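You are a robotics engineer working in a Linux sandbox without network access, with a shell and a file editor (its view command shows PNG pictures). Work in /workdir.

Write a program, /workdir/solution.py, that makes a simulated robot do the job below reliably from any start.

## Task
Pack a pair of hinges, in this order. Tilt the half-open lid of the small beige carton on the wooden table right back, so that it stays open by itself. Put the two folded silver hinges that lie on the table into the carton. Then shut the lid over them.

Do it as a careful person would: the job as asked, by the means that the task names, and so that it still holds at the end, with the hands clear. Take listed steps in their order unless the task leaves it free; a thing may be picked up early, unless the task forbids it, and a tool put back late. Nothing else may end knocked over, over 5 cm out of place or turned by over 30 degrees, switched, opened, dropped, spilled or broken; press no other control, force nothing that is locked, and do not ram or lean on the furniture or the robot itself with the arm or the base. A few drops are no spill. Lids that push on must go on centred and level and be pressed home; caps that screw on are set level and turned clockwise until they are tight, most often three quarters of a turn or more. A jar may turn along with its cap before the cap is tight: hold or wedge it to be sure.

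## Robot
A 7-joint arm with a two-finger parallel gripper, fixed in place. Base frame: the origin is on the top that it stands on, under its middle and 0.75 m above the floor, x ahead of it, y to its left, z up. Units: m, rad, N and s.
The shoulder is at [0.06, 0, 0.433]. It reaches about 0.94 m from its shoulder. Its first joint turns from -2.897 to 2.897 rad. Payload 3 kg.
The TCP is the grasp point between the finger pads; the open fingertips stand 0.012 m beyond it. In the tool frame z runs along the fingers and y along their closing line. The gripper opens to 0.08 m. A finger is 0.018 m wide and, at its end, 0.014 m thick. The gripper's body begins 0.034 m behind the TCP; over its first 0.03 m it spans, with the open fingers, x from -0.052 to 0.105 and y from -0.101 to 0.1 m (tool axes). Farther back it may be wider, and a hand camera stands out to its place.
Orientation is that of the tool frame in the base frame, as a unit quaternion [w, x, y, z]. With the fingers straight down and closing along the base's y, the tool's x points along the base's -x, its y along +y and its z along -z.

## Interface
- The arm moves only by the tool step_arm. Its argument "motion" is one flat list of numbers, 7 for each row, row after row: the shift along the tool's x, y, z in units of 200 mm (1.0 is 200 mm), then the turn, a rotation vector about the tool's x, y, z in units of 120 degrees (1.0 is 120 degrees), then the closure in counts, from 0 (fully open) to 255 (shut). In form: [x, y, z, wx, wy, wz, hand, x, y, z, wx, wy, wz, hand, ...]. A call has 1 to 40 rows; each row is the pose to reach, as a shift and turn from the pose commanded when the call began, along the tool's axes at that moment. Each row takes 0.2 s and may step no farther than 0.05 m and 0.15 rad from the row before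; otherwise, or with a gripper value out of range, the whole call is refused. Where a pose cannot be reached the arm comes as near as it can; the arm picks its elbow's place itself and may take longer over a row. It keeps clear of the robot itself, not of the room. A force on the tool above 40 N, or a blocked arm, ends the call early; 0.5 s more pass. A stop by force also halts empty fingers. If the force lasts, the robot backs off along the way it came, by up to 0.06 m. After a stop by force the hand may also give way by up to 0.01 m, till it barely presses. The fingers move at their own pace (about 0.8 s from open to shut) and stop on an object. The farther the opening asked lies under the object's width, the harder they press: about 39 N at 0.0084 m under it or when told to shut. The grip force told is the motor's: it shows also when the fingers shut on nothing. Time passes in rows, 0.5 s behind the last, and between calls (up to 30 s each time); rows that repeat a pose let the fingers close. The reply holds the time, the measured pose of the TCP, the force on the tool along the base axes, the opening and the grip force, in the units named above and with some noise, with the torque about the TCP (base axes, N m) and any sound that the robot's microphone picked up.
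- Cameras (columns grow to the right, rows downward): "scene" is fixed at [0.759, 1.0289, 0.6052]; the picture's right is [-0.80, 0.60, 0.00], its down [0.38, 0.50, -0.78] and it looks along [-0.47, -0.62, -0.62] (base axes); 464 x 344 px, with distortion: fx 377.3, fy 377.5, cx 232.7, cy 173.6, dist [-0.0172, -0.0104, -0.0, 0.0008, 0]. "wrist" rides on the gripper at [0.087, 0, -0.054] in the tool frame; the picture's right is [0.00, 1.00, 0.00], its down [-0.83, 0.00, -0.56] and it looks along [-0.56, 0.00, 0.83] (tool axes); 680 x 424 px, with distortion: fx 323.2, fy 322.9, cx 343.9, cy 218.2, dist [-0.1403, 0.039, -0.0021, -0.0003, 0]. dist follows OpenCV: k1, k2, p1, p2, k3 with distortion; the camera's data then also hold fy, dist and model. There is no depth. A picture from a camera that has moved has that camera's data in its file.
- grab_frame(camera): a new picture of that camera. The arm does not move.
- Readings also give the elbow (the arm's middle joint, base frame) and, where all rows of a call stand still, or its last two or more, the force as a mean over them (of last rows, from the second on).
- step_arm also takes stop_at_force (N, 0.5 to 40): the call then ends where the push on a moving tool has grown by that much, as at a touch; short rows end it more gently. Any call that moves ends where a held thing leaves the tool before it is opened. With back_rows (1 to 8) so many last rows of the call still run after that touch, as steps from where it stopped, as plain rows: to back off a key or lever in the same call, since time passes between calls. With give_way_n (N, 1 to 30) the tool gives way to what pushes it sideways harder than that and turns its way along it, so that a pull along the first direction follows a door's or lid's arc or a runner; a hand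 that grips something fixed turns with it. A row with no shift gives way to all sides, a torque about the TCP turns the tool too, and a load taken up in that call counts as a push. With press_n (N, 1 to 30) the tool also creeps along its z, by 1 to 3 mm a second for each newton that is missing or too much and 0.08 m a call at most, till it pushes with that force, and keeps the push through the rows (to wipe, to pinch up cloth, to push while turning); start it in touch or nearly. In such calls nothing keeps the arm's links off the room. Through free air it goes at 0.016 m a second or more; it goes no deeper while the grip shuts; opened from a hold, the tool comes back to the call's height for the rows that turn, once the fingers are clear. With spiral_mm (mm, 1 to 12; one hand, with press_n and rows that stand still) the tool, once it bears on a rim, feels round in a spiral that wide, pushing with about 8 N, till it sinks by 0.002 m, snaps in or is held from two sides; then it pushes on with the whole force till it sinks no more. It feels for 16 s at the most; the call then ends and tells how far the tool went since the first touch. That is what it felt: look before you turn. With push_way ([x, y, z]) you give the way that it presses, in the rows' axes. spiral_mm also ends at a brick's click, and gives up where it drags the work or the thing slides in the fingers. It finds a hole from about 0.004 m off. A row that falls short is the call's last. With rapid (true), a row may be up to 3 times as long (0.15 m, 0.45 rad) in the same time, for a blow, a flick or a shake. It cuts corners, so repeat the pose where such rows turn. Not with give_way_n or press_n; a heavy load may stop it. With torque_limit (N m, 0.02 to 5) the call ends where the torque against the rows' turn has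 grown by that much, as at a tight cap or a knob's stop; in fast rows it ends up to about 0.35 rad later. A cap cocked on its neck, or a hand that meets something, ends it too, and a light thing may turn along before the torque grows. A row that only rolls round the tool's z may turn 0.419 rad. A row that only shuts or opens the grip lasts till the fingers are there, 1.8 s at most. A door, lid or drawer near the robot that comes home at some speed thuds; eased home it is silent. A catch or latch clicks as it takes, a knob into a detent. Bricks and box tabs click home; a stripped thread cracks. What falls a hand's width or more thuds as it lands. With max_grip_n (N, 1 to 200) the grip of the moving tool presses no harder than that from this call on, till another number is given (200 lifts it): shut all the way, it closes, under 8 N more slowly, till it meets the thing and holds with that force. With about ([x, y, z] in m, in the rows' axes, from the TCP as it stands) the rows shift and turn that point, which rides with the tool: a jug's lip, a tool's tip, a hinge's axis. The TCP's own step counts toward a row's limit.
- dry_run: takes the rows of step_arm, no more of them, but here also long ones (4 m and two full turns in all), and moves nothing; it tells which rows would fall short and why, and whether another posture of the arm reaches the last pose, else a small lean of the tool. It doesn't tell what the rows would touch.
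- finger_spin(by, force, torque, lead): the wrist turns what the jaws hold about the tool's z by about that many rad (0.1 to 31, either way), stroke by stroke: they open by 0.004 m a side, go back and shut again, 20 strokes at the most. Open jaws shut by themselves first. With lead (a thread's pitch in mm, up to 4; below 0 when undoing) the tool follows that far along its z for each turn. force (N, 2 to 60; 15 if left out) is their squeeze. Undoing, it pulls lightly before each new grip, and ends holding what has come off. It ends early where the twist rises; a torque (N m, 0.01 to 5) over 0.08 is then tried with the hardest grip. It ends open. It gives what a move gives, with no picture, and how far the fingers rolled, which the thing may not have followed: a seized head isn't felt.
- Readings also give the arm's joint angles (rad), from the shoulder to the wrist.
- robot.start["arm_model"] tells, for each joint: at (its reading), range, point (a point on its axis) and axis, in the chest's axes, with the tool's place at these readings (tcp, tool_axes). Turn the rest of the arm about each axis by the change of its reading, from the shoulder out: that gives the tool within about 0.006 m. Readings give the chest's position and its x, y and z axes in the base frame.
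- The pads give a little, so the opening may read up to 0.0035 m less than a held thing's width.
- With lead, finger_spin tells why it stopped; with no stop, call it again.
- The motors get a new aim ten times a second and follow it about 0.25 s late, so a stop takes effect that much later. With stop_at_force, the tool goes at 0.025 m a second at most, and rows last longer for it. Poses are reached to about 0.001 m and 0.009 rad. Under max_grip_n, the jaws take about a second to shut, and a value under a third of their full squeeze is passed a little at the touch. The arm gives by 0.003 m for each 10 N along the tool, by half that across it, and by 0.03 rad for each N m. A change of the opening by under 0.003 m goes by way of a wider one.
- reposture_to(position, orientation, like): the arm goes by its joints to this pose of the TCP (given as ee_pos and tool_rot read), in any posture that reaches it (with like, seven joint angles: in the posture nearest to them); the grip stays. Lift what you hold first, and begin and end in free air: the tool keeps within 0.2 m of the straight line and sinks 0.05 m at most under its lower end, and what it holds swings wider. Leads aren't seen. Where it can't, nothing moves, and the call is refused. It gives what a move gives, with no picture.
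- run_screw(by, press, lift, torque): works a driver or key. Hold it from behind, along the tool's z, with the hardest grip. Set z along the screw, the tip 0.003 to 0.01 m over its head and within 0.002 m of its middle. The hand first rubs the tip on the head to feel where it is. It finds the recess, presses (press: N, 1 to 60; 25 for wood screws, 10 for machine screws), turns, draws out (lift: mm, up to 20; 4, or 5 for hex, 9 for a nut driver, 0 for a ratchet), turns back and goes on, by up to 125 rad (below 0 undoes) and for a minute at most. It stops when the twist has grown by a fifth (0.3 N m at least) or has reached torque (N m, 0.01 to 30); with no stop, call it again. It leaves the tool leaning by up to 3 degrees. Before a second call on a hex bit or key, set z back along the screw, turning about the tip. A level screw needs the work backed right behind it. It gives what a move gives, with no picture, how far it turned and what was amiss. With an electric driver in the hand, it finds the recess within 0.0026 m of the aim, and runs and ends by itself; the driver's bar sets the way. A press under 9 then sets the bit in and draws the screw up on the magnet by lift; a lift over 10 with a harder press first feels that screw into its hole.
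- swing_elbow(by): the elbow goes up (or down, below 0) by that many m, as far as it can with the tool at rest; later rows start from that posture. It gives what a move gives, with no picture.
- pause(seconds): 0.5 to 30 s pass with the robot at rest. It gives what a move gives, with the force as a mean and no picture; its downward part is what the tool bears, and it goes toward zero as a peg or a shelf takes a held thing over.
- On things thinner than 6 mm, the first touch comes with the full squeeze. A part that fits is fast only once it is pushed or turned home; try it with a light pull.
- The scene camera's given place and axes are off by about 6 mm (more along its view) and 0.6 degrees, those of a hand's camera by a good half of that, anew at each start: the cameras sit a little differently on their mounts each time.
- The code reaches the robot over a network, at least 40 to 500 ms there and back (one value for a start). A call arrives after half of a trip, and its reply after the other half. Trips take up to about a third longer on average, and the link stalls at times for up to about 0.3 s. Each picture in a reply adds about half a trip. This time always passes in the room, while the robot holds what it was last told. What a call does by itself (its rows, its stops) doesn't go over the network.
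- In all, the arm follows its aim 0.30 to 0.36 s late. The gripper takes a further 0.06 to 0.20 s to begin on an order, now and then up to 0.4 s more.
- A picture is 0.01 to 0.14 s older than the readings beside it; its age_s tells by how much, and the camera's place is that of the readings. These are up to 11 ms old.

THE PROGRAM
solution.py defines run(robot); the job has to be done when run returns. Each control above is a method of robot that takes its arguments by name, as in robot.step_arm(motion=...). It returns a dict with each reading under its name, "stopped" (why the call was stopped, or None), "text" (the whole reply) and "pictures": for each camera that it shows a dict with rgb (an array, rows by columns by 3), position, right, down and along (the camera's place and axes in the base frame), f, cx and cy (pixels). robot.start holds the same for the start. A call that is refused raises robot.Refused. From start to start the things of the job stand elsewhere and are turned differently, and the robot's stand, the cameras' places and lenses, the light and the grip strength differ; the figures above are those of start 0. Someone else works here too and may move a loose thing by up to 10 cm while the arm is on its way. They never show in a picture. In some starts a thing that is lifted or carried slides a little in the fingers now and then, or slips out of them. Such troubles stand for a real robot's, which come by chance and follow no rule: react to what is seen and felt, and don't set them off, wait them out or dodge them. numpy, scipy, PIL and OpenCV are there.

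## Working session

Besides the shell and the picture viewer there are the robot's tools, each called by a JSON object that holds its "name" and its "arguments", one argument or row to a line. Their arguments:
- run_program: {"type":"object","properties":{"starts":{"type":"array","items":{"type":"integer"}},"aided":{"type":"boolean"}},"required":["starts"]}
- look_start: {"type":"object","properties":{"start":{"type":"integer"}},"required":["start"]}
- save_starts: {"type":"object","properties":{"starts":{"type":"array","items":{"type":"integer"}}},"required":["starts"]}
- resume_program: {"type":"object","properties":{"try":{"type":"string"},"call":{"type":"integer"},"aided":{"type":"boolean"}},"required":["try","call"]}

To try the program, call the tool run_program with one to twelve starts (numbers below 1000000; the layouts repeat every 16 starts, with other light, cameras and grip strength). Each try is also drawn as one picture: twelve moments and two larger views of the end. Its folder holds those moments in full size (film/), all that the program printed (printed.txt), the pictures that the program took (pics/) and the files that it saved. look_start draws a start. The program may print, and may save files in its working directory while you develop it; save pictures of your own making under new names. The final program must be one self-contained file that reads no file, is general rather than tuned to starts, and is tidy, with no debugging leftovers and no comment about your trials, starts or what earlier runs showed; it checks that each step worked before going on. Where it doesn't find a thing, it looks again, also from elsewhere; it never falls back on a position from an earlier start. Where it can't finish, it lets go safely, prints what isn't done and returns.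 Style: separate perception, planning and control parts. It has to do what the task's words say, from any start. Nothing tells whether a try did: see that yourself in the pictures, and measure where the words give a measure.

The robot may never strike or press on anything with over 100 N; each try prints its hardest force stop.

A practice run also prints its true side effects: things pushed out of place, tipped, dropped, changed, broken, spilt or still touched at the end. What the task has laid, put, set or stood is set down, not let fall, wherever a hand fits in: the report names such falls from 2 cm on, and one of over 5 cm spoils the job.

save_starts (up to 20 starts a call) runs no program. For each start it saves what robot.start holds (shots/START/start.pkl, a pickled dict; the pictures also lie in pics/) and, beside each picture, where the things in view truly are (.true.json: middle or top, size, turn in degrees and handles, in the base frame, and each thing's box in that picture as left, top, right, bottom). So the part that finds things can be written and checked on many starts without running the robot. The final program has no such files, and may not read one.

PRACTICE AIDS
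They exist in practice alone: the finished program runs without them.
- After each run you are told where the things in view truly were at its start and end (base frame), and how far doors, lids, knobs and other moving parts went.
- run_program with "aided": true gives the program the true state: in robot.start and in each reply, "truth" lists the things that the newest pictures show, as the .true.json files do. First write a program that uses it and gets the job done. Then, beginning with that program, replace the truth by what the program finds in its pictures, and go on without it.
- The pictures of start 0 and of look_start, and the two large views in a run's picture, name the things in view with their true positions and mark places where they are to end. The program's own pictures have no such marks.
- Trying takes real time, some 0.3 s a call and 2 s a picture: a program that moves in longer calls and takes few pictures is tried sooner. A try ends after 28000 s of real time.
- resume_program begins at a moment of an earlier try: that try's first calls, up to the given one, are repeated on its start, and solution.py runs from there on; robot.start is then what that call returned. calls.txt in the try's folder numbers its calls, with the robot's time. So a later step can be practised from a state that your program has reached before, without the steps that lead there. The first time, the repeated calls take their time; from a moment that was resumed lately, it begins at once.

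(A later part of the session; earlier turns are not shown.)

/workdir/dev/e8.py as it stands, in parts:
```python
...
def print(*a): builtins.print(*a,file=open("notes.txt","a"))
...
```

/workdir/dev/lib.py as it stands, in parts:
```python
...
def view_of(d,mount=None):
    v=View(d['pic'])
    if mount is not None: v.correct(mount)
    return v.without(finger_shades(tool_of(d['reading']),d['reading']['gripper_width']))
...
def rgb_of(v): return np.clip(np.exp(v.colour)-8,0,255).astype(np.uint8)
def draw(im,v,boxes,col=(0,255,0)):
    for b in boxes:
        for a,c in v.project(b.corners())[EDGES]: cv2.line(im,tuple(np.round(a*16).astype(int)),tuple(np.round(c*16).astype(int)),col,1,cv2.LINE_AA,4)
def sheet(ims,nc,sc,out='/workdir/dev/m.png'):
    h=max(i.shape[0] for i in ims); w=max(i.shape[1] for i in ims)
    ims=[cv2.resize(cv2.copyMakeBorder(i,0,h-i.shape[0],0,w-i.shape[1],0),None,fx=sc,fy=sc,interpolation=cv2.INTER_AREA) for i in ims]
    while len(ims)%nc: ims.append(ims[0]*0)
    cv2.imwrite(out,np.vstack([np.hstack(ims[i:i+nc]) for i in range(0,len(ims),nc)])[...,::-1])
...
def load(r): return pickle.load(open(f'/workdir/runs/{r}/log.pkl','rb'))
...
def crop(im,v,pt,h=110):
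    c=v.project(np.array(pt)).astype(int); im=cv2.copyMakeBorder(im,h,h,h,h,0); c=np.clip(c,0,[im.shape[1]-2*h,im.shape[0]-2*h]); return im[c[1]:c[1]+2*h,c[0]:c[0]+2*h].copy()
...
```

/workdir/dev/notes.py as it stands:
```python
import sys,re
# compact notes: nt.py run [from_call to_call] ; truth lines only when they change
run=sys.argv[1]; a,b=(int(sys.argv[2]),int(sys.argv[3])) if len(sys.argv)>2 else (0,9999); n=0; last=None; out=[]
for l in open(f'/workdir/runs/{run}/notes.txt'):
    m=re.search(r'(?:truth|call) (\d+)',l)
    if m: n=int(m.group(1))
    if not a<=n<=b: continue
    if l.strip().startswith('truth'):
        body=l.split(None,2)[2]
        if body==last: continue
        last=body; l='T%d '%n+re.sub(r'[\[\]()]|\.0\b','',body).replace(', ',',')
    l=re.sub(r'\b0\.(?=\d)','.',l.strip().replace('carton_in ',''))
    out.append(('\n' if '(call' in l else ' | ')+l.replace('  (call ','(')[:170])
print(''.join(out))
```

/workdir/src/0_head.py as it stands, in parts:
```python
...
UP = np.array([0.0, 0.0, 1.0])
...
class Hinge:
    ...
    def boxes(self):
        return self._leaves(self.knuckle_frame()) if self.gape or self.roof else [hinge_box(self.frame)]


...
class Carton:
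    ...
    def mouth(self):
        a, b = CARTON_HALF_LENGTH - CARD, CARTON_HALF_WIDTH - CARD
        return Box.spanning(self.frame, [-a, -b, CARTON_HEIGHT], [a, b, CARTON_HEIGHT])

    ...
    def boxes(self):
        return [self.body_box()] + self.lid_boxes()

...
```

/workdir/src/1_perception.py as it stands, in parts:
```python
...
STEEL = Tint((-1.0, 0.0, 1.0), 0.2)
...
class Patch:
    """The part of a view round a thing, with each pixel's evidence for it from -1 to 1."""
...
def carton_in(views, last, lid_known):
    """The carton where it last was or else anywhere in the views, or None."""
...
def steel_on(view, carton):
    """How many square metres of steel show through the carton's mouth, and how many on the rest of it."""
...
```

```bash
cd /workdir && cat src/4_job.py
```

```text
# ======================================================================================
# The job
# ======================================================================================

LID_OPEN, LID_SHUT = rad(141), rad(4)
LID_WIDTH, HELD_WIDTH = (0.0002, 0.003), (0.017, 0.025)
HINGE_SQUEEZE = 14


class Job:
    """Each step looks, acts and is tried again until a new look shows that it is done."""

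    def __init__(self, robot):
        self.arm = Arm(robot)
        self.mount = None
        self.carton = None
        self.hinges = []
        self.packed = 0
        self.stack = CARD
        self.fall = None
        self.picked_at = None
        self.misses = 0
        self.towed = False
        self.done = []

    def run(self):
        self.repeat(self.find_carton, 4, "the carton was not found")
        self.repeat(self.open_lid, 8, "the lid is not tilted right back")
        self.done.append("open the lid")
        self.repeat(self.pack_hinge, 16, "a hinge could not be put into the carton")
        if self.packed >= 2:
            self.done.append("put both hinges in")
        elif not self.packed:
            raise Trouble("no hinge was found")
        self.repeat(self.shut_lid, 5, "the lid is not shut")
        self.done.append("shut the lid")

    def repeat(self, step, tries, failure):
        for _ in range(tries):
            try:
                if step():
                    return
            except Interrupted as reason:
                print(f"Trying again: {reason}")
                self.let_go()
        raise Trouble(failure)

    def let_go(self):
        """Put a held hinge back, free the fingers and rise."""
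        arm, place, self.picked_at = self.arm, self.picked_at, None
        with suppress(Interrupted):
            if place is not None and self.holds_hinge():
                arm.go(hover_over(place, 0.04))
                arm.touch_down(place, 5, guarded=0.035)
            elif place is not None:
                self.note_fall(arm.pose.outer([0.03, 0, 0]), bearing(arm.pose.axes[:, 0]))
        with suppress(Interrupted):
            if arm.opening > 0.002:
                arm.grip(min(arm.opening + 0.012, MAX_OPENING))
            arm.move([hover_over(arm.pose, max(0.02, TRAVEL_HEIGHT - arm.pose.place[2]))], step=0.015, max_grip_n=200)

    # Looking

    def look(self, pose=None, height=TRAVEL_HEIGHT):
        if pose is not None:
            with suppress(FellShort):
                self.arm.unwind()
                self.arm.go(pose, height)
        view = View(self.arm.picture("wrist"))
        if self.mount is not None:
            view.correct(self.mount)
        return view.without(finger_shades(self.arm.pose, self.arm.opening))

    def search_places(self, near):
        """Where to look: the given place, what the scene camera hints at, then all round its middle."""
        if near is not None:
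            yield near
        scene = View(self.arm.picture("scene"))
        hinges = [hinge.place for hinge in hinges_in(scene, least=0.78)[:2]]
        cartons = [np.array([x, y, 0.0]) for x, y, _ in carton_spots(scene)]
        middle = scene.on_table(scene.middle[None])[0]
        focus = np.mean(hinges, 0) if hinges and near is None else middle
        places = [focus] + hinges + sorted(cartons, key=lambda place: gap(place, focus))[:2]
        places += [middle + 0.25 * level(azimuth(middle) + quarter * np.pi / 2) for quarter in range(4)]
        for count, place in enumerate(places):
            if 0.15 < gap(place, SHOULDER) < 0.95 and all(gap(place, other) > 0.08 for other in places[:count]):
                yield place

    def surveys(self, near=None):
        """Pairs of views that look down on one place after another."""
        for place in self.search_places(near):
            twist = rad(90 if twist_of(self.arm.pose) < np.pi else 270)
            with suppress(Interrupted):
                yield [self.look(pose, SURVEY_HEIGHT) for pose in survey_poses(place, twist)]

    def loose_hinges(self, views, carton):
        hinges = hinges_on_table(views, self.fall)
        return [hinge for hinge in hinges if carton.body_box().distance(hinge.frame.place) > 0][:2 - self.packed]

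    def find_carton(self):
        """Find the carton from above and measure it from three sides. The first time, these views
        also tell how the camera sits on the hand."""
        for high_views in self.surveys(self.carton and self.carton.place):
            if carton := carton_on_table(high_views):
                break
        else:
            return False
        if self.picked_at is None:
            self.hinges = self.loose_hinges(high_views, carton)
        twists = sorted(rad([90, 180, 270]), key=lambda twist: abs(twist - twist_of(self.arm.pose)))
        views = [self.look(view_pose(carton.place + 0.02 * UP, azimuth(carton.place) + twist, distance, lean))
                 for twist, distance, lean in zip(twists, (0.24, 0.2, 0.2), (0.0, 0.2, 0.1))]
        if self.mount is None:
            self.mount = mount_error(high_views + views, carton.place)
            for view in views:
                view.correct(self.mount)
        self.carton, agreement = fit_carton(views, [carton] + carton_guesses(carton.x, carton.y, carton.yaw))
        return agreement > 0.75

    def update_carton(self, *views, lid_known=True):
        """Measure the carton anew, seeking it if it is gone. Returns whether it is where it was."""
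        last, carton = self.carton, carton_in(views, self.carton, lid_known)
        if carton is None:
            self.repeat(self.find_carton, 3, "the carton was lost from sight")
        else:
            self.carton = carton
        if self.carton.lid > LID_OPEN:
            self.carton = replace(self.carton, lid=LID_STOP)
        return carton is not None and gap(carton.place, last.place) < 0.008 and np.cos(carton.yaw - last.yaw) > 0.99

    def measure_lid(self):
        """The lid's angle, from views that are aimed at the carton."""
        for _ in range(3):
            if self.update_carton(*map(self.look, lid_views(self.carton)), lid_known=False):
                break
        return self.carton.lid

    # The lid

    def open_lid(self):
        self.arm.set_fingers(PINCH_OPENING)
        angle = self.measure_lid()
        if angle < rad(48):
            raise Trouble("the lid is too low for the fingers to take it")
        if angle < rad(108):
            self.swing_lid()
        elif angle < LID_OPEN:
            self.press_lid()
        return angle >= LID_OPEN

    def swing_lid(self):
        """The empty carton is lighter than its fold is stiff, so the pinched lid is also pressed down
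        to keep the carton standing."""
        arm = self.arm
        if not self.update_carton(self.look(past_flap(pinch_arc(self.carton)[0], self.carton, 0.043)), lid_known=False):
            return
        arc = pinch_arc(self.carton)
        try:
            arm.move([past_flap(arc[0], self.carton, 0.027)], step=0.01)
            arm.settle(past_flap(arc[0], self.carton, 0.027))
            arm.move([past_flap(arc[0], self.carton, 0.003), arc[0]], step=0.005, stop_at_force=5)
            arm.settle(arc[0])
            arm.grip(0.0, force=15, rest=5)
            if LID_WIDTH[0] < arm.opening < LID_WIDTH[1]:
                arm.press_along(arc, 4)
        finally:
            self.leave_lid()

    def leave_lid(self):
        """Open as wide as the front wall allows, so that the flap can't catch behind a pad."""
        arm = self.arm
        upright = arm.pose.axes[:, 2] @ self.carton.frame.axes[:, 1] > -0.1
        arm.grip(0.044 if upright else PINCH_OPENING)
        arm.move([past_flap(arm.pose, self.carton, distance) for distance in (0.002, 0.045)], step=0.01)

    def press_lid(self):
        arc = flap_press_arc(self.carton)
        self.arm.set_fingers(0.0)
        self.arm.go(hover_over(arc[0], 0.012))
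        self.arm.move(arc, step=0.004)

    def shut_lid(self):
        arm = self.arm
        arm.set_fingers(0.0)
        if self.measure_lid() < LID_SHUT:
            return True
        if self.update_carton(self.look(hover_over(shutting_arc(self.carton)[0], 0.06))):
            arc = shutting_arc(self.carton)
            arm.move([hover_over(arc[0], 0.02), arc[0]], step=0.012)
            arm.settle(arc[0])
            arm.move(arc[1:-1], step=0.005, bearing_down=True, stop_at_force=12)
            arm.touch_down(arc[-1].shifted(-0.002 * UP), 4)
        return False

    # The hinges

    def obstacles(self, hinges):
        return self.carton.boxes() + [self.carton.overhang(), STAND] + [box for hinge in hinges for box in hinge.boxes()]

    def holds_hinge(self):
        return HELD_WIDTH[0] < self.arm.opening < HELD_WIDTH[1] and self.arm.closure > 250

    def note_fall(self, place, yaw):
        """A hinge came down where it shouldn't: it is sought next, about there."""
        self.fall = place
        self.hinges.insert(0, Hinge(place[0], place[1], yaw))

    def pack_hinge(self):
        """One step toward having the next hinge in the carton. Returns True when none is left."""
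        if not self.hinges and (self.packed >= 2 or not self.find_hinges()):
            return True
        hinge = self.sight_hinge()
        if hinge is None:
            return False
        if not hinge.folded:
            self.fold(hinge)
        elif choices := pick_choices(hinge, self.obstacles(self.hinges[1:])):
            markings = self.pick(*choices[self.misses // 2 % len(choices)])
            self.misses = 0 if markings else self.misses + 1
            if markings:
                self.lay_in(markings)
        else:
            self.drag(hinge)
        return False

    def find_hinges(self):
        for views in self.surveys(self.carton.place):
            self.carton = carton_in(views, self.carton, lid_known=True) or self.carton
            self.hinges = self.loose_hinges(views, self.carton)
            if self.hinges:
                return True
        return False

    def sight_hinge(self):
        """Bring the next hinge and the carton up to date from nearby. Returns None if it is gone."""
        last, others = self.hinges[0], self.hinges[1:]
        heading = handy_heading(last.place, last.yaw)
        self.arm.set_fingers(PICK_OPENING)
        view = self.look(view_pose(last.place, heading, 0.28, rad(25)))
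        self.carton = carton_in([view], self.carton, lid_known=True) or self.carton
        seen = [hinge for hinge in hinges_in(view, self.fall)
                if gap(hinge.place, last.place) < 0.16 and self.carton.body_box().distance(hinge.frame.place) > 0
                and all(gap(hinge.place, other.place) > 0.02 for other in others)]
        hinge = min(seen, key=lambda hinge: gap(hinge.place, last.place), default=None)
        fallen = self.fall is not None and gap(last.place, self.fall) < FALL_REACH
        if hinge and fallen:
            hinge = self.inspect(hinge)
        self.hinges = [hinge] + others if hinge else others
        if fallen and not hinge:
            self.feel_in_carton()
        return hinge

    def inspect(self, hinge):
        """A fall may have spread the leaves: measure the hinge from three sides."""
        heading = handy_heading(hinge.place, hinge.yaw)
        views = [self.look(view_pose(hinge.place, heading + aside, 0.18)) for aside in rad([-55, 55, 0])]
        hinge, agreement = fit_fallen_hinge(views, hinge)
        return hinge if agreement > 0.6 else None

    def look_in_carton(self, heading):
        view = self.look(view_pose(self.carton.place + 0.01 * UP, heading, 0.18, rad(15)))
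        self.update_carton(view)
        return view

    def feel_in_carton(self):
        """Feel whether a lost hinge fell into the carton; the touch also presses spread leaves down."""
        arm = self.arm
        if steel_on(self.look_in_carton(handy_heading(self.carton.place, self.carton.yaw)), self.carton)[0] > 2e-4:
            pose = probe_pose(self.carton, self.stack + 0.001)
            arm.set_fingers(0.0)
            arm.go(hover_over(pose, 0.05))
            left = arm.touch_down(pose, 8, guarded=0.036 - self.stack)
            arm.move([hover_over(pose, 0.05)], step=0.01)
            if left > 0.0015 or not self.packed:
                self.packed, self.stack = self.packed + 1, self.stack + 0.001 + left

    def fold(self, hinge):
        arm = self.arm
        if hinge.roof or hinge.gape > rad(160):
            pose = squeeze_pose(hinge)
            arm.set_fingers(0.055)
            arm.go(hover_over(pose, 0.04))
            arm.touch_down(pose, 5, guarded=0.03)
            arm.grip(0.0, force=8, rest=8)
            arm.grip(0.045)
            arm.move([pose.shifted(0.012 * UP), pose.shifted(0.012 * UP + 0.025 * pose.axes[:, 1])], step=0.005)
        else:
            arc = folding_arc(hinge)
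            arm.set_fingers(0.0)
            arm.go(hover_over(arc[0], 0.035))
            arm.touch_down(arc[0], 5, guarded=0.02)
            arm.move(arc[1:-1], step=0.004, bearing_down=True)
            arm.touch_down(arc[-1], 4)

    def drag(self, hinge):
        """Slide a hinge that the fingers can't take to where they can."""
        view = self.look(view_pose(hinge.place, azimuth(hinge.place) + rad(270), 0.33, rad(30)))
        path = drag_path(hinge, self.obstacles(self.hinges[1:]), bare_table(view, hinge), 0.005 if hinge.folded else 0.04)
        if path is None:
            return self.make_room(hinge)
        self.arm.set_fingers(0.0)
        self.arm.go(within_reach(path[0].backed(0.04), margin=0.0))
        self.arm.move([path[0].backed(0.008)], step=0.01)
        if abs(self.arm.touch_down(path[0].shifted(-0.001 * UP), 3, guarded=0.01)) < 0.004:
            self.arm.press_along(path, 4, step=0.0025)
            end = path[-1].carrying(path[0].holding(hinge.frame))
            self.hinges[0] = Hinge(*end.place[:2], bearing(end.axes[:, 0]))
        self.arm.move([within_reach(self.arm.pose.backed(0.03), margin=0.0)], step=0.01)

    def make_room(self, hinge):
        """The last resort, taken once: shift the carton where it is in the hand's way."""
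        if self.towed or gap(hinge.place, self.carton.place) > 0.16:
            raise Trouble("a hinge lies where the fingers can't get at it")
        self.look_in_carton(handy_heading(self.carton.place, self.carton.yaw))
        start, end = towing_path(self.carton, hinge)
        self.arm.set_fingers(0.0)
        self.arm.go(hover_over(start, 0.03))
        if self.arm.touch_down(start, 4, guarded=0.02) < 0.003:
            self.towed, self.carton = True, self.carton.shifted(0.7 * (end.place - start.place))
            self.arm.move([end], step=0.004, stop_at_force=6)
        self.arm.move([hover_over(self.arm.pose, 0.04)], step=0.01)

    def pick(self, heading, lean):
        """Grip the next hinge. Returns its markings, or None if it isn't in the fingers."""
        arm, last = self.arm, self.hinges[0]
        arm.set_fingers(PICK_OPENING)
        hinge, agreement = fit_hinge([self.look(hover_over(pick_pose(last, heading, lean), 0.05))], last)
        if agreement < 0.8 or gap(hinge.place, last.place) > 0.008:
            return None
        pose = pick_pose(hinge, heading, lean)
        arm.move([hover_over(pose, 0.025)], step=0.015)
        if arm.touch_down(hover_over(pose, SKIM), 6, guarded=0.008) > 0.0025 or not arm.skim_table():
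            return None
        arm.grip(0.0, force=HINGE_SQUEEZE, rest=5)
        view = self.look()
        hinge, agreement = fit_hinge([view], hinge)
        if agreement < 0.8 or not self.holds_hinge():
            self.let_go()
            return None
        self.hinges.pop(0)
        self.picked_at = pose
        along = hinge.yaw if np.cos(hinge.yaw - heading) > 0 else hinge.yaw + np.pi
        return Markings(view, arm.pose, arm.pose.holding(Pose(hinge.frame.place, tool_axes(along))))

    def check_carry(self, markings):
        """Measure the carried hinge and the carton. Returns the hinge's pose in the tool's frame."""
        view = self.look()
        if not self.holds_hinge():
            raise Interrupted("the hinge left the fingers")
        held, _ = markings.follow(view, self.arm.pose)
        self.update_carton(view.without([hinge_box(self.arm.pose.carrying(held)).grown(0.002)]))
        return held

    def lay_in(self, markings):
        arm, held = self.arm, markings.held
        floor = self.stack + 0.001
        pose = best_placing(self.carton, held, floor, arm.pose, arm.wrist_flipped)
        for _ in range(5):
            if pose is None:
                break
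            arm.move(carry_path(arm.pose, self.carton, held, pose, self.obstacles(self.hinges)))
            held = self.check_carry(markings)
            pose = best_placing(self.carton, held, floor, arm.pose, arm.wrist_flipped)
            if pose is None or gap(arm.pose.place, lined_up(self.carton, held, pose, 0, WAITING_DISTANCE).place) > 0.015:
                continue
            arm.move(hop_path(arm.pose, self.carton, held, pose), step=0.02)
            if arm.touch_down(pose, 4, guarded=0.06) < 0.007:
                toe = arm.pose.carrying(self.check_carry(markings)).outer([HINGE_HALF[0], 0, 0])
                if np.all(np.abs(self.carton.frame.inner(toe)) < [0.047, 0.0055, 0.022]):
                    return self.release(pose)
            arm.move([hover_over(arm.pose, 0.04)], step=0.012)
        raise Interrupted("the hinge could not be brought into the carton")

    def release(self, pose):
        """Let the hinge's heel down and see that all of it lies inside."""
        self.arm.grip(RELEASE_OPENING)
        self.picked_at, self.packed = None, self.packed + 1
        self.arm.move([hover_over(pose, 0.04)], step=0.015)
        view = self.look_in_carton(bearing(pose.axes[:, 0]))
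        inside, outside = steel_on(view, self.carton)
        beside = [hinge for hinge in hinges_in(view, self.carton.place) if 0 < self.carton.body_box().distance(hinge.frame.place) < 0.08
                  and all(gap(hinge.place, other.place) > 0.02 for other in self.hinges)]
        if inside > 4e-4 and outside < 1e-4 and not beside:
            self.stack += 2 * KNUCKLE
        else:
            self.packed -= 1
            self.note_fall((beside[0] if beside else self.carton).place, self.carton.yaw)


def run(robot):
    job = Job(robot)
    try:
        job.run()
    except (Trouble, robot.Refused) as reason:
        print(f"Stopped: {reason}.")
    with suppress(Interrupted, robot.Refused):
        job.let_go()
        job.arm.move([hover_over(job.arm.pose, 0.08)])
    left = [step for step in ("open the lid", "put both hinges in", "shut the lid") if step not in job.done]
    print("Not done: " + ", ".join(left) + "." if left else "Both hinges are in the carton and its lid is shut.")
```

```bash
cd /workdir && cat dev/lib.py && cat dev/drop.py && cat dev/spy.py && awk 'length>120{print FILENAME": "FNR": "length}' src/*.py
```

```text
import pickle,time,glob,sys
exec(''.join(open(f'/workdir/src/{f}').read() for f in ('0_head.py','1_perception.py','2_plan.py','3_ctl.py')))
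def things(d,name): return [t for t in d['truth'] if t['name']==name]
def tool_of(r):
    w,x,y,z=r['tool_rot']; return Pose(np.array(r['ee_pos'],float),Rotation.from_quat([x,y,z,w]).as_matrix())
def view_of(d,mount=None):
    v=View(d['pic'])
    if mount is not None: v.correct(mount)
    return v.without(finger_shades(tool_of(d['reading']),d['reading']['gripper_width']))
def true_carton(d):
    c=[t for t in things(d,'hinge carton') if 'top' in t]; l=things(d,'carton lid')
    if c and l: return Carton(c[0]['top'][0],c[0]['top'][1],rad(c[0]['yaw'])+np.pi,rad(l[0]['now']))
def wrap(a,p=2*np.pi): return (a+p/2)%p-p/2
def rgb_of(v): return np.clip(np.exp(v.colour)-8,0,255).astype(np.uint8)
def draw(im,v,boxes,col=(0,255,0)):
    for b in boxes:
        for a,c in v.project(b.corners())[EDGES]: cv2.line(im,tuple(np.round(a*16).astype(int)),tuple(np.round(c*16).astype(int)),col,1,cv2.LINE_AA,4)
def sheet(ims,nc,sc,out='/workdir/dev/m.png'):
    h=max(i.shape[0] for i in ims); w=max(i.shape[1] for i in ims)
    ims=[cv2.resize(cv2.copyMakeBorder(i,0,h-i.shape[0],0,w-i.shape[1],0),None,fx=sc,fy=sc,interpolation=cv2.INTER_AREA) for i in ims]
    while len(ims)%nc: ims.append(ims[0]*0)
    cv2.imwrite(out,np.vstack([np.hstack(ims[i:i+nc]) for i in range(0,len(ims),nc)])[...,::-1])
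RUNS=['006_start3']+['007_start%d'%s for s in (4,5,7,8,9,15)]
def load(r): return pickle.load(open(f'/workdir/runs/{r}/log.pkl','rb'))
np.set_printoptions(suppress=True,precision=2,linewidth=200)
def true_hinge(d,near):
    if not things(d,'butt hinge'): return None
    b=min(things(d,'butt hinge'),key=lambda t:gap(t['centre'],near)); ls=[l for l in things(d,'hinge leaf') if gap(l['centre'],b['centre'])<0.03]
    if not ls or ls[0]['now']>178: return Hinge(*b['centre'][:2],rad(b['yaw']+90))
    l=ls[0]; g=rad(180-l['now']); ax=np.array(l['axis']); piv=np.array(l['pivot']); roof=piv[2]>0.007
    low=min([b['centre'],l['centre']],key=lambda c:c[2]); yaw=bearing(ax)
    if np.cross(UP,ax)@(np.array(low)-piv)<0: yaw+=np.pi
    h=Hinge(0,0,yaw,g,roof); k=h.knuckle_frame().place
    return replace(h,x=piv[0]-k[0],y=piv[1]-k[1])
def calls(run):
    """picture records of a spy run: dict(n,pic,reading,truth)"""
    L=pickle.load(open(f'/workdir/runs/{run}/calls.pkl','rb')); out={}; last=None
    for n,(k,kw,d) in enumerate(L):
        if 'ee_pos' in d: last=d
        if k=='grab_frame': out[n]=dict(n=n,pic=d['pictures'][kw['camera']],reading=last,truth=d.get('truth',[]),cam=kw['camera'])
    return L,out
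def mount_of(run):
    import re
    m=re.search(r'mount_error \[(.*)\]',open(f'/workdir/runs/{run}/notes.txt').read()); return np.array(m.group(1).split(),float)/1000
def crop(im,v,pt,h=110):
    c=v.project(np.array(pt)).astype(int); im=cv2.copyMakeBorder(im,h,h,h,h,0); c=np.clip(c,0,[im.shape[1]-2*h,im.shape[0]-2*h]); return im[c[1]:c[1]+2*h,c[0]:c[0]+2*h].copy()
def listing(run,a,b):
    L,_=calls(run)
    for n,(k,kw,d) in enumerate(L):
        if a<=n<=b:
            if k=='step_arm':
                T=tool_of(d); print(n,'t%.1f'%d['time'],len(kw['motion'])//7,'rows',{x:(np.round(y,2).tolist()) for x,y in kw.items() if x!='motion'},'cl %.0f'%kw['motion'][-1],np.round(T.place*1000,1),'z',np.round(T.axes[:,2],2),'F',d['contact_force'],'w',d['gripper_width'],d['gripper_force'],(d['stopped'] or '')[:40])
            else: print(n,k,kw)


import random as _random
_DROP=dict(n=0,phase=None)
def _rng():
    if 'rng' not in _DROP: _DROP['rng']=_random.Random(int(_S[0].start['pictures']['wrist']['rgb'].sum())); _DROP['which']=_DROP['rng'].choice([1,2,2]); _DROP['at']=_DROP['rng'].choice(_PHASES)
    return _DROP['rng']
_PHASES=[1]
_lay=Job.lay_in
def _lay_in(self,markings):
    _rng(); _DROP['n']+=1; _DROP['phase']=0 if _DROP['n']==_DROP['which'] else None
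    try: return _lay(self,markings)
    finally: _DROP['phase']=None
Job.lay_in=_lay_in
_move=Arm.move
def _move2(self,poses,step=0.04,**kw):
    ph=_DROP['phase']
    if ph is not None: _DROP['phase']+=1
    if ph!=_DROP.get('at',-1): return _move(self,poses,step,**kw)
    _DROP['phase']=None
    steps=self._steps(poses,min(step,0.008) if ph==1 else step); f=_rng().uniform(0.3,1.0) if ph!=1 else _rng().uniform(0.68,0.92)
    k=max(2,min(len(steps),int(round(f*len(steps))))); _note('    DROP phase %d at %d of %d (call %d)'%(ph,k,len(steps),_S[0].n))
    _move(self,steps[:k],step,rest=0)
    self.set_fingers(0.026); _move(self,[self.aim],rest=2); _move(self,[self.aim.shifted(0.004*UP)],rest=0); self.grip(0.0,14)
    raise Interrupted('test drop')
Arm.move=_move2


import pickle as _pickle, time as _time, builtins as _b
_LOG=[]
def _note(*a): _b.print(*a,file=open('notes.txt','a'))
def _fmt(x):
    if isinstance(x,Carton): return 'C(%.4f,%.4f,%.1f,lid %.1f)'%(x.x,x.y,np.degrees(x.yaw)%360,np.degrees(x.lid))
    if isinstance(x,Hinge): return 'H(%.4f,%.4f,%.1f%s)'%(x.x,x.y,np.degrees(x.yaw)%180,(' gape %.0f roof %d'%(np.degrees(x.gape),x.roof)) if x.gape or x.roof else '')
    if isinstance(x,Pose): return 'P(%.4f,%.4f,%.4f p%.0f)'%(*x.place,np.degrees(np.arcsin(x.axes[2,0])))
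    if isinstance(x,(tuple,list)): return '['+' '.join(_fmt(y) for y in x[:6])+']'
    if isinstance(x,(float,np.floating)): return '%.3g'%x
    if isinstance(x,np.ndarray): return str(np.round(x*1000,1))
    return str(x) if x is None or isinstance(x,(bool,int,np.bool_)) else type(x).__name__
class _Spy:
    def __init__(s,r): s.r=r; s.start=r.start; s.Refused=r.Refused; s.last=r.start; s.n=0; _LOG.append(('start',{},r.start))
    def __getattr__(s,k):
        def f(**kw):
            d=getattr(s.r,k)(**kw); s.last=d if 'time' in d else s.last; s.n+=1; _LOG.append((k,kw,d))
            if k=='reposture_to' or 'out of reach' in d['text']: _note('      ! call',s.n,k,d['joint angles'],[l[:150] for l in d['text'].split('\n') if 'out of reach' in l])
            if d.get('stopped'): _note('      ! call',s.n,d['stopped'][:70],d['contact_force'])
            for l in d['text'].split('\n'):
                if 'sound' in l or 'thud' in l: _note('      ! call',s.n,l[:100])
            if k=='grab_frame' and 'truth' in d and kw['camera']=='wrist':
                T=d['truth']; _note('      truth',s.n,[(t['top'][:2],t['yaw']%360-180) for t in T if t['name']=='hinge carton' and 'top' in t],[t['now'] for t in T if t['name']=='carton lid'],[(t['centre'],(t['yaw']+90)%180,t['tilt']) for t in T if t['name']=='butt hinge'],[t['now'] for t in T if t['name']=='hinge leaf' and t['now']<178] or '')
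            return d
        return f
_S=[None]
def _trace(owner,name,pre=False):
    g=getattr(owner,name) if owner else globals()[name]
    def f(*a,**k):
        if pre: _note('%s  (call %d, t=%.0f)'%(name,_S[0].n,_S[0].last['time']))
        r=g(*a,**k)
        if not pre: _note('   ',name,_fmt(r))
        return r
    setattr(owner,name,f) if owner else globals().__setitem__(name,f)
for _n in ('find_carton','swing_lid','press_lid','shut_lid','sight_hinge','fold','drag','make_room','pick','lay_in','release','let_go','feel_in_carton','find_hinges'): _trace(Job,_n,True)
for _n in ('hinges_on_table','carton_on_table','mount_error','carton_in','steel_on','pick_choices'): _trace(None,_n) if _n!='pick_choices' else None
_trace(Job,'inspect'); _trace(Markings,'follow'); _trace(Arm,'touch_down'); _trace(Arm,'skim_table')
_run=run
def run(robot):
    _S[0]=_Spy(robot)
    try: _run(_S[0])
    finally: _pickle.dump(_LOG,open('calls.pkl','wb'))
src/0_head.py: 145: 123
src/1_perception.py: 362: 124
src/2_plan.py: 110: 121
src/2_plan.py: 150: 121
src/2_plan.py: 192: 123
src/3_ctl.py: 65: 122
src/4_job.py: 200: 121
src/4_job.py: 300: 122
src/4_job.py: 366: 121
src/4_job.py: 383: 136
```

```bash
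cd /workdir && ls dev | head -100; grep -l rim.pkl dev/*.py; ls
```

```text
build.sh
cam.py
drop.py
e1.py
e10.py
e2.py
e3.py
e4.py
e5.py
e6.py
e7.py
e8.py
ed.py
edit1.py
gaping.pkl
grips.py
inhand.py
inside.py
lay.py
lib.py
lib0.py
m.png
m_scene0.png
m_scene1.png
m_wrist0.png
m_wrist1.png
mont.py
mounts.pkl
notes.py
picks.py
res.py
rim.pkl
shift.py
show.py
spy.py
stops.py
summ.py
t1.py
t10.py
t11.py
t12.py
t13.py
t14.py
t15.py
t2.py
t20.py
t21.py
t22.py
t23.py
t3.py
t30.py
t31.py
t32.py
t33.py
t34.py
t4.py
t5.py
t6.py
t7.py
t8.py
t9.py
dev/t31.py
dev
pics
runs
shots
solution.py
src
start0
```

```bash
cd /workdir && cat dev/t31.py; cat > dev/t40.py <<'E'
exec(open('/workdir/dev/lib.py').read())
R=pickle.load(open('dev/rim.pkl','rb'))
print(type(R[0]),len(R[0]), [type(x) for x in R[0]])
E
python dev/t40.py
```

```text
exec(open('/workdir/dev/lib.py').read())
ims=[];recs=[]
for run in sorted(glob.glob('/workdir/runs/0[12]*/calls.pkl')):
    run=run.split('/')[-2]
    if run<'016': continue
    L,P=calls(run); last=None
    try: m=mount_of(run)
    except Exception: continue
    for n,d in P.items():
        if d['cam']!='wrist': continue
        c=true_carton(d)
        if c is None or c.lid<rad(140): continue
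        r=d['reading']; eye=np.array(d['pic']['position'])
        if r['gripper_width']<0.025 and r['gripper_width']>0.015 and r['gripper_force']>1: continue
        if not 0.12<np.linalg.norm(eye-c.place)<0.22: continue
        v=view_of(d,m); px=v.project(c.place)
        if np.linalg.norm(px-v.middle)>90: continue
        hs=[t for t in things(d,'butt hinge')+things(d,'hinge leaf') if gap(t['centre'],c.place)<0.075]
        if not hs: continue
        top=max(t['centre'][2] for t in hs)
        recs.append(dict(run=run,n=n,d=d,m=m,c=c,top=top,hs=[(c.frame.inner(t['centre'])*1000).round() for t in hs]))
        if top>0.0135 and (last is None or abs(top-last)>0.001):
            last=top; im=crop(rgb_of(v),v,c.place+0.02*UP,130); cv2.putText(im,f'{len(recs)-1} {run} {n} {top}',(2,12),0,0.4,(255,255,0)); ims.append(im)
print(len(recs),len(ims)); pickle.dump(recs,open('/workdir/dev/rim.pkl','wb')); sheet(ims[:20],5,1)
<class 'dict'> 7 [<class 'str'>, <class 'str'>, <class 'str'>, <class 'str'>, <class 'str'>, <class 'str'>, <class 'str'>]
```

```bash
cd /workdir && cat > dev/t40.py <<'E'
exec(open('/workdir/dev/lib.py').read())
R=pickle.load(open('dev/rim.pkl','rb'))
ims=[]
for i,r in enumerate(R):
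    v=view_of(r['d'],r['m']); c=carton_in([v],r['c'],True) or r['c']
    a,b=steel_on(v,c)
    if i in (7,27,29,47) or b>2e-5: print(i,r['run'],r['n'],r['top'],r['hs'],'%.1f %.1f'%(a*1e4,b*1e4))
    if i in (7,27,29,47,10,20):
        im=rgb_of(v); draw(im,v,[c.mouth()]); ims.append(crop(im,v,c.place+0.02*UP,160))
sheet(ims,3,1.3)
E
python dev/t40.py
```

```text
7 018_start9 84 0.019 [array([-2., -1., 17.]), array([-6., -2.,  4.]), array([-1.,  8., 19.]), array([-6., -3.,  6.])] 16.5 0.0
9 019_start0 57 0.006 [array([ 1., -2.,  4.]), array([1., 0., 6.])] 13.5 0.9
27 020_start1 110 0.026 [array([ 1., -2.,  4.]), array([-13.,   1.,  26.]), array([-15.,   5.,  19.]), array([0., 0., 2.])] 7.4 0.6
29 020_start11 93 0.022 [array([26., -2., 20.]), array([2., 4., 4.]), array([25., -0., 22.]), array([ 3., 14., 13.])] 20.6 0.1
30 020_start15 89 0.006 [array([ 1., -1.,  4.]), array([1., 1., 6.])] 13.8 0.9
31 020_start15 93 0.006 [array([ 1., -1.,  4.]), array([1., 1., 6.])] 13.7 1.1
32 020_start15 109 0.006 [array([ 0., -1.,  4.]), array([0., 1., 6.])] 13.7 0.9
33 020_start15 122 0.006 [array([ 0., -1.,  4.]), array([0., 1., 6.])] 13.8 1.1
34 020_start15 136 0.006 [array([ 0., -1.,  4.]), array([0., 1., 6.])] 13.7 0.8
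35 020_start15 150 0.006 [array([ 0., -1.,  4.]), array([0., 1., 6.])] 13.6 1.0
36 020_start15 164 0.006 [array([ 0., -1.,  4.]), array([0., 1., 6.])] 13.6 1.0
37 020_start15 178 0.006 [array([ 0., -1.,  4.]), array([0., 1., 6.])] 13.8 0.9
38 020_start15 191 0.006 [array([ 0., -1.,  4.]), array([0., 1., 6.])] 13.5 0.9
39 020_start15 207 0.006 [array([ 0., -1.,  4.]), array([0., 1., 6.])] 13.5 0.9
40 020_start15 220 0.006 [array([ 0., -1.,  4.]), array([0., 1., 6.])] 13.5 0.9
41 020_start15 233 0.006 [array([-1., -1.,  4.]), array([-1.,  1.,  6.])] 13.5 1.0
42 020_start15 246 0.006 [array([-1.,  0.,  4.]), array([-1.,  1.,  6.])] 13.4 0.9
43 020_start15 258 0.006 [array([-1.,  0.,  4.]), array([-1.,  1.,  6.])] 13.5 1.0
47 020_start4 108 0.027 [array([ 0., -4.,  4.]), array([-12.,  -2.,  27.]), array([-11.,   7.,  22.]), array([ 0., -3.,  6.])] 16.1 0.4
```

View /workdir/dev/m.png

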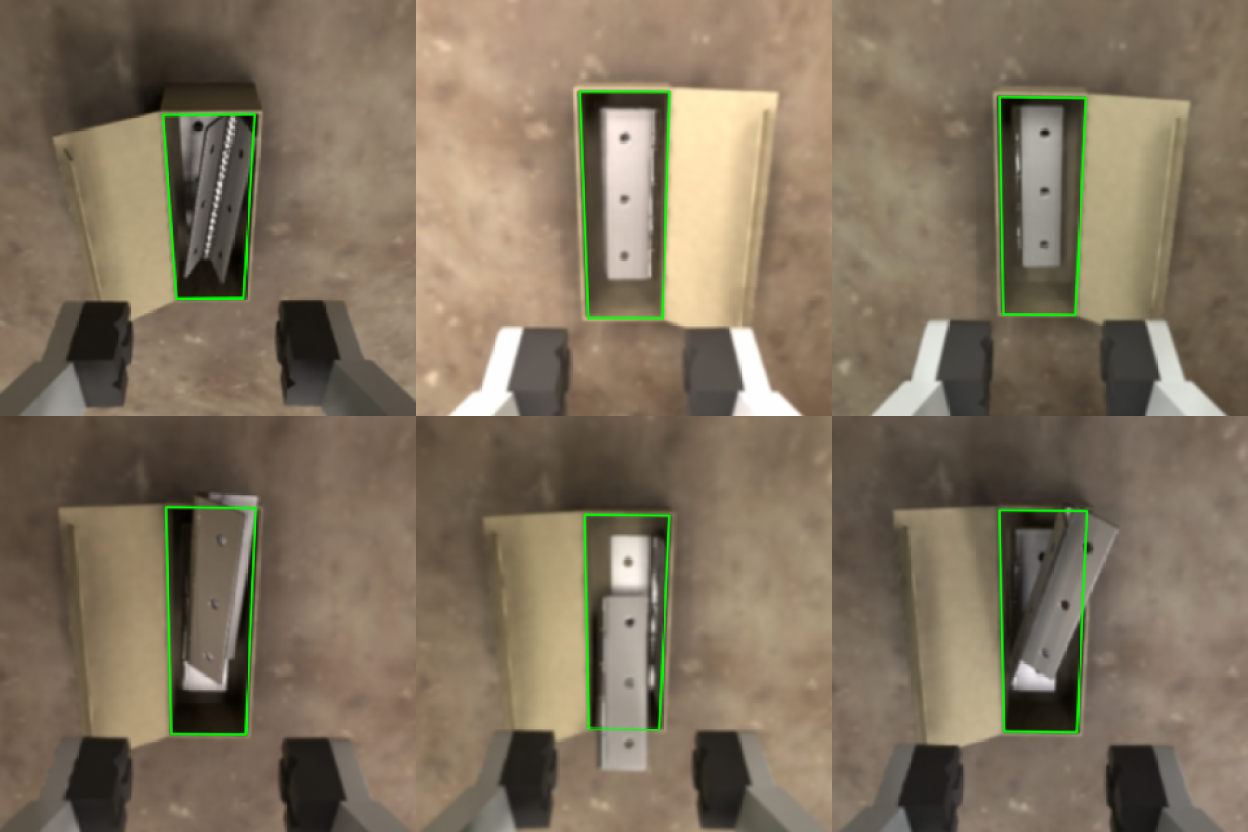

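```bash
cd /workdir && python dev/notes.py 020_start15 | grep -v truth | sed -n 1,200p | cut -c1-160 | tail -n +25 | head -70; cat > dev/t40.py <<'E'
exec(open('/workdir/dev/lib.py').read())
R=pickle.load(open('dev/rim.pkl','rb'))
ims=[]
for i,r in enumerate(R):
    if i in (9,31,33):
        v=view_of(r['d'],r['m']); c=carton_in([v],r['c'],True) or r['c']
        p=Patch(v,STEEL,c.boxes(),0.02); im=rgb_of(v); sub=im[p.window]; sub[p.evidence>0]=(255,0,0)
        draw(im,v,[c.mouth()]); ims.append(crop(im,v,c.place+0.02*UP,160))
sheet(ims,3,1.3)
E
python dev/t40.py
```

```text
sight_hinge(132, t=292) | C(.5532,-.0457,.9,lid 150.0)
feel_in_carton(134, t=299) | C(.5539,-.0456,.5,lid 150.0) | steel_on [.00137 8.76e-05] | touch_down .0004
find_hinges(142, t=316) | C(.5537,-.0459,.9,lid 150.0) | hinges_on_table [H(.5549,-.0415,1.6) H(.4720,-.0289,2.4)]
sight_hinge(146, t=324) | C(.5535,-.0455,.8,lid 150.0)
feel_in_carton(148, t=332) | C(.5537,-.0455,.6,lid 150.0) | steel_on [.00136 9.82e-05] | touch_down .0004
find_hinges(156, t=349) | C(.5536,-.0463,.0,lid 150.0) | hinges_on_table [H(.5548,-.0420,1.7) H(.4722,-.0293,2.4)]
sight_hinge(160, t=357) | C(.5536,-.0460,.3,lid 150.0)
feel_in_carton(162, t=365) | C(.5539,-.0455,.5,lid 150.0) | steel_on [.00136 .000103] | touch_down -.0007
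find_hinges(170, t=382) | C(.5534,-.0465,1.3,lid 150.0) | hinges_on_table [H(.5552,-.0425,.9) H(.4724,-.0297,2.7)]
sight_hinge(174, t=390) | C(.5536,-.0456,1.0,lid 150.0)
feel_in_carton(176, t=397) | C(.5537,-.0457,.5,lid 150.0) | steel_on [.00138 8.97e-05] | touch_down -.001
find_hinges(183, t=413) | C(.5533,-.0463,1.7,lid 150.0) | hinges_on_table [H(.5550,-.0422,1.2) H(.4723,-.0293,2.3)]
sight_hinge(187, t=421) | C(.5536,-.0454,.9,lid 150.0)
feel_in_carton(189, t=429) | C(.5539,-.0455,.5,lid 150.0) | steel_on [.00135 8.81e-05] | touch_down 3.47e-18
find_hinges(197, t=446) | ! call 201 reposture_to [.644, .075, -.237, 1.962, -.66, 1.545, -.916] [] | C(.5535,-.0466,1.5,lid 150.0) | hinges_on_table [H(.5553,-
sight_hinge(203, t=460) | C(.5535,-.0457,.7,lid 150.0)
feel_in_carton(205, t=467) | C(.5543,-.0455,.5,lid 150.0) | steel_on [.00135 8.88e-05] | touch_down -.0009
find_hinges(212, t=483) | C(.5535,-.0464,.9,lid 150.0) | hinges_on_table [H(.5549,-.0420,1.8) H(.4722,-.0291,2.8)]
sight_hinge(216, t=491) | C(.5535,-.0458,.7,lid 150.0)
feel_in_carton(218, t=498) | C(.5539,-.0455,.5,lid 150.0) | steel_on [.00135 9.09e-05] | touch_down -.0011
find_hinges(225, t=514) | T227 .555,-.046,0 150 .554,-.047,.004,1,0,.473,-.035,.016,173,22 | C(.5535,-.0460,.6,lid 150.0) | hinges_on_table [H(.5545,-.0419,1.2)
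sight_hinge(229, t=522) | C(.5536,-.0456,.8,lid 150.0)
feel_in_carton(231, t=530) | C(.5540,-.0454,.6,lid 150.0) | steel_on [.00135 .000103] | touch_down -.0008
find_hinges(238, t=546) | T240 .555,-.046,0 150 .554,-.046,.004,1,0,.473,-.035,.016,173,22 | C(.5533,-.0464,1.1,lid 150.0) | hinges_on_table [H(.5544,-.0419,1.1
sight_hinge(242, t=554) | C(.5533,-.0457,.9,lid 150.0)
feel_in_carton(244, t=561) | C(.5541,-.0454,.5,lid 150.0) | steel_on [.00134 8.94e-05] | touch_down .0011
find_hinges(250, t=576) | C(.5537,-.0459,.9,lid 150.0) | hinges_on_table [H(.5546,-.0413,1.9) H(.4721,-.0291,3.3)]
sight_hinge(254, t=584) | C(.5540,-.0456,.9,lid 150.0)
feel_in_carton(256, t=591) | C(.5540,-.0454,.5,lid 150.0) | steel_on [.00134 .000103] | touch_down .0001
let_go(263, t=607)
```

View /workdir/dev/m.png

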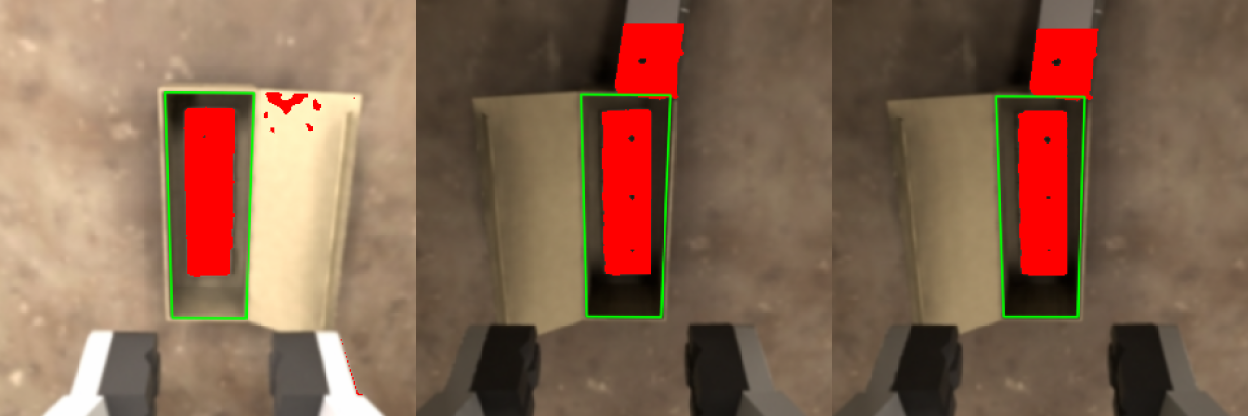

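```bash
cd /workdir && for r in 020_start1 020_start11 020_start4; do echo == $r; python dev/notes.py $r | cut -c1-260 | sed -n '/DROP/,$p' | head -9; done; cat dev/shift.py; cat dev/res.py
```

```text
== 020_start1
DROP at 10 of 15 (call 49)
let_go(52, t=133)
sight_hinge(53, t=134) | T55 .388,.32,45 148.8 .457,.384,.003,155,180,.27,.301,.003,35,0 | C(.3883,.3183,45.0,lid 150.0) | inspect H(.4574,.3839,155.2)
pick(61, t=152) | touch_down .000221
lay_in(72, t=177) | T75 .388,.32,45 148.8 .386,.316,.082,45,154,.27,.301,.003,35,0 | follow [P(.0271,.0005,.0265 p24) .855] | C(.3878,.3190,44.8,lid 150.0) | touch_down .000306 | T79 .388,.32,45 148.8 .386,.317,.022,45,153,.27,.301,.003,35,0 | follow [P(.0269,
release(79, t=194) | T83 .388,.32,45 148.8 .388,.32,.004,45,180,.27,.301,.003,35,0 | C(.3877,.3186,44.9,lid 150.0) | steel_on [.00138 0]
sight_hinge(83, t=203) | None | inspect H(.2702,.2994,35.2)
pick(91, t=220) | ! call 98 stopped in row 4: the force on the tool changed by as much as was aske [-.9, -.3, .5] | touch_down .000261 | T102 .388,.32,45 148.8 .388,.32,.004,45,180,.271,.3,.003,36,0
lay_in(102, t=244) | ! call 104 stopped in row 8: the held thing left the tool; the commanded pose is  [-.1, -.3, .8]
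== 020_start11
DROP at 9 of 10 (call 84)
let_go(87, t=174)
sight_hinge(88, t=176) | T91 .419,.359,44 150 .439,.375,.02,44,25,.418,.363,.004,44,0 86.8 | C(.4204,.3577,44.1,lid 150.0)
feel_in_carton(91, t=183) | C(.4202,.3587,43.3,lid 150.0) | steel_on [.00206 1.14e-05] | ! call 98 stopped in row 10: the force on the tool changed by as much as was ask [.6, -.2, 3.1] | touch_down .0134
shut_lid(99, t=199) | C(.4202,.3586,43.7,lid 151.4) | C(.4203,.3583,44.0,lid 150.0) | ! call 112 stopped in row 3: the force on the tool changed by as much as was aske [-.8, -1.9, 7.0] | touch_down .0111
shut_lid(112, t=226) | T114 .419,.361,44 29.2 .433,.377,.019,51,23,.418,.365,.004,44,0 86.8 | C(.4200,.3612,43.5,lid 28.1) | C(.4191,.3607,43.4,lid 28.1) | ! call 126 stopped in row 1: the force on the tool changed by as much as was aske [.9, .3, 3.5] | touch_
shut_lid(126, t=252) | T128 .416,.363,44 26.5 .429,.379,.019,52,23,.415,.368,.004,44,0 86.3 | C(.4173,.3634,43.7,lid 27.9) | C(.4168,.3632,43.6,lid 27.9) | ! call 140 stopped in row 2: the force on the tool changed by as much as was aske [.9, -1.3, 6.1] | touc
shut_lid(140, t=277) | T142 .415,.368,44 26.7 .427,.383,.019,51,22,.414,.373,.004,44,0 86.3 | C(.4160,.3683,43.4,lid 26.0) | C(.4152,.3680,43.5,lid 26.0) | ! call 154 stopped in row 3: the force on the tool changed by as much as was aske [.0, -1.2, 5.6] | touc
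shut_lid(154, t=302) | T156 .413,.372,43 26.3 .425,.385,.019,50,22,.412,.376,.004,43,0 86.2 | C(.4150,.3720,43.2,lid 26.6) | C(.4140,.3716,43.3,lid 26.6) | ! call 168 stopped in row 3: the force on the tool passed its limit at 42 N (the  [.8, -1.6, 5.7] | touc
== 020_start4
DROP at 11 of 19 (call 75)
let_go(78, t=178)
sight_hinge(79, t=180) | T81 .419,.363,43 150 .419,.361,.004,44,0,.343,.241,.003,6,0 | None | inspect H(.3444,.2403,6.3)
pick(87, t=195) | touch_down .000619 | T98 .419,.363,43 150 .419,.361,.004,44,0,.343,.242,.003,6,0
lay_in(98, t=217) | T101 .419,.363,43 150 .419,.361,.004,44,0,.421,.364,.087,42,27 170.7 | follow [P(.0267,-.0001,.0164 p12) .912] | C(.4207,.3634,43.7,lid 150.0) | ! call 102 stopped in row 3: the held thing left the tool; the commanded pose is  [.2, -.9, .3]
let_go(102, t=227)
sight_hinge(103, t=228) | T106 .419,.364,40 150 .422,.361,.004,40,0,.411,.355,.027,133,95 122.1 | C(.4204,.3619,41.3,lid 150.0)
feel_in_carton(106, t=236) | C(.4203,.3629,40.8,lid 150.0) | steel_on [.00161 3.64e-05] | ! call 112 stopped in row 3: the force on the tool changed by as much as was aske [2.0, -.2, 2.8] | touch_down .0292
shut_lid(113, t=250) | T115 .418,.363,40 150 .421,.361,.004,40,0,.41,.356,.027,145,99 127 | C(.4190,.3629,40.8,lid 151.8) | C(.4193,.3627,40.8,lid 150.0)


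import random as _random
_SH=dict(count={})
def _hook(name):
    g=getattr(Job,name)
    def f(self,*a,**k):
        if 'rng' not in _SH:
            r=_SH['rng']=_random.Random(int(_S[0].start['pictures']['wrist']['rgb'].sum()))
            _SH['plan']=r.sample([('open_lid',1,'c'),('swing_lid',1,'c'),('open_lid',2,'c'),('press_lid',1,'c'),('shut_lid',1,'c'),('sight_hinge',1,'h'),('sight_hinge',2,'h'),('pick',1,'h'),('pick',2,'h'),('sight_hinge',1,'c'),('lay_in',1,'c'),('lay_in',2,'c')],3)
        n=_SH['count'][name]=_SH['count'].get(name,0)+1; r=_SH['rng']
        for what in [p[2] for p in _SH['plan'] if p[:2]==(name,n)]:
            d=r.uniform(0.03,0.1)*level(r.uniform(0,6.28)); t=r.uniform(-.35,.35); _note('SHIFT_%s_%s  (call %d, t=0)'%(what,name,_S[0].n),_fmt(d),round(t,2))
            if what=='c': self.carton=replace(self.carton.shifted(d),yaw=self.carton.yaw+t)
            else: h=self.hinges[0]; self.hinges[0]=Hinge(h.x+d[0],h.y+d[1],h.yaw+t)
        return g(self,*a,**k)
    setattr(Job,name,f)
for _n in ('open_lid','swing_lid','press_lid','shut_lid','sight_hinge','pick','lay_in'): _hook(_n)
import sys,glob,pickle,re,numpy as np
# one line per try of a run: events and the end state
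for r in sorted(glob.glob(f'/workdir/runs/{sys.argv[1]}_*'),key=lambda r:int(r.split('start')[-1])):
    N=open(r+'/notes.txt').read(); ev=re.findall(r'^(\w+)  \(call (\d+), t=(\d+)',N,re.M)
    short=dict(find_carton='F',swing_lid='sw',press_lid='pr',shut_lid='SH',sight_hinge='s',pick='P',lay_in='L',release='R',let_go='lg')
    print(r.split('/')[-1],' '.join(short.get(e[0],e[0]+e[1]) for e in ev),'t',ev[-1][2],[ (m[0],m[1][:60]) for m in re.findall(r'! call (\d+) (.*)',N) if 'changed by' not in m[1]][:6],open(r+'/printed.txt').read().replace('\n',' ')[:200].replace('Both hinges are in the carton and its lid is shut.','OK'))
```

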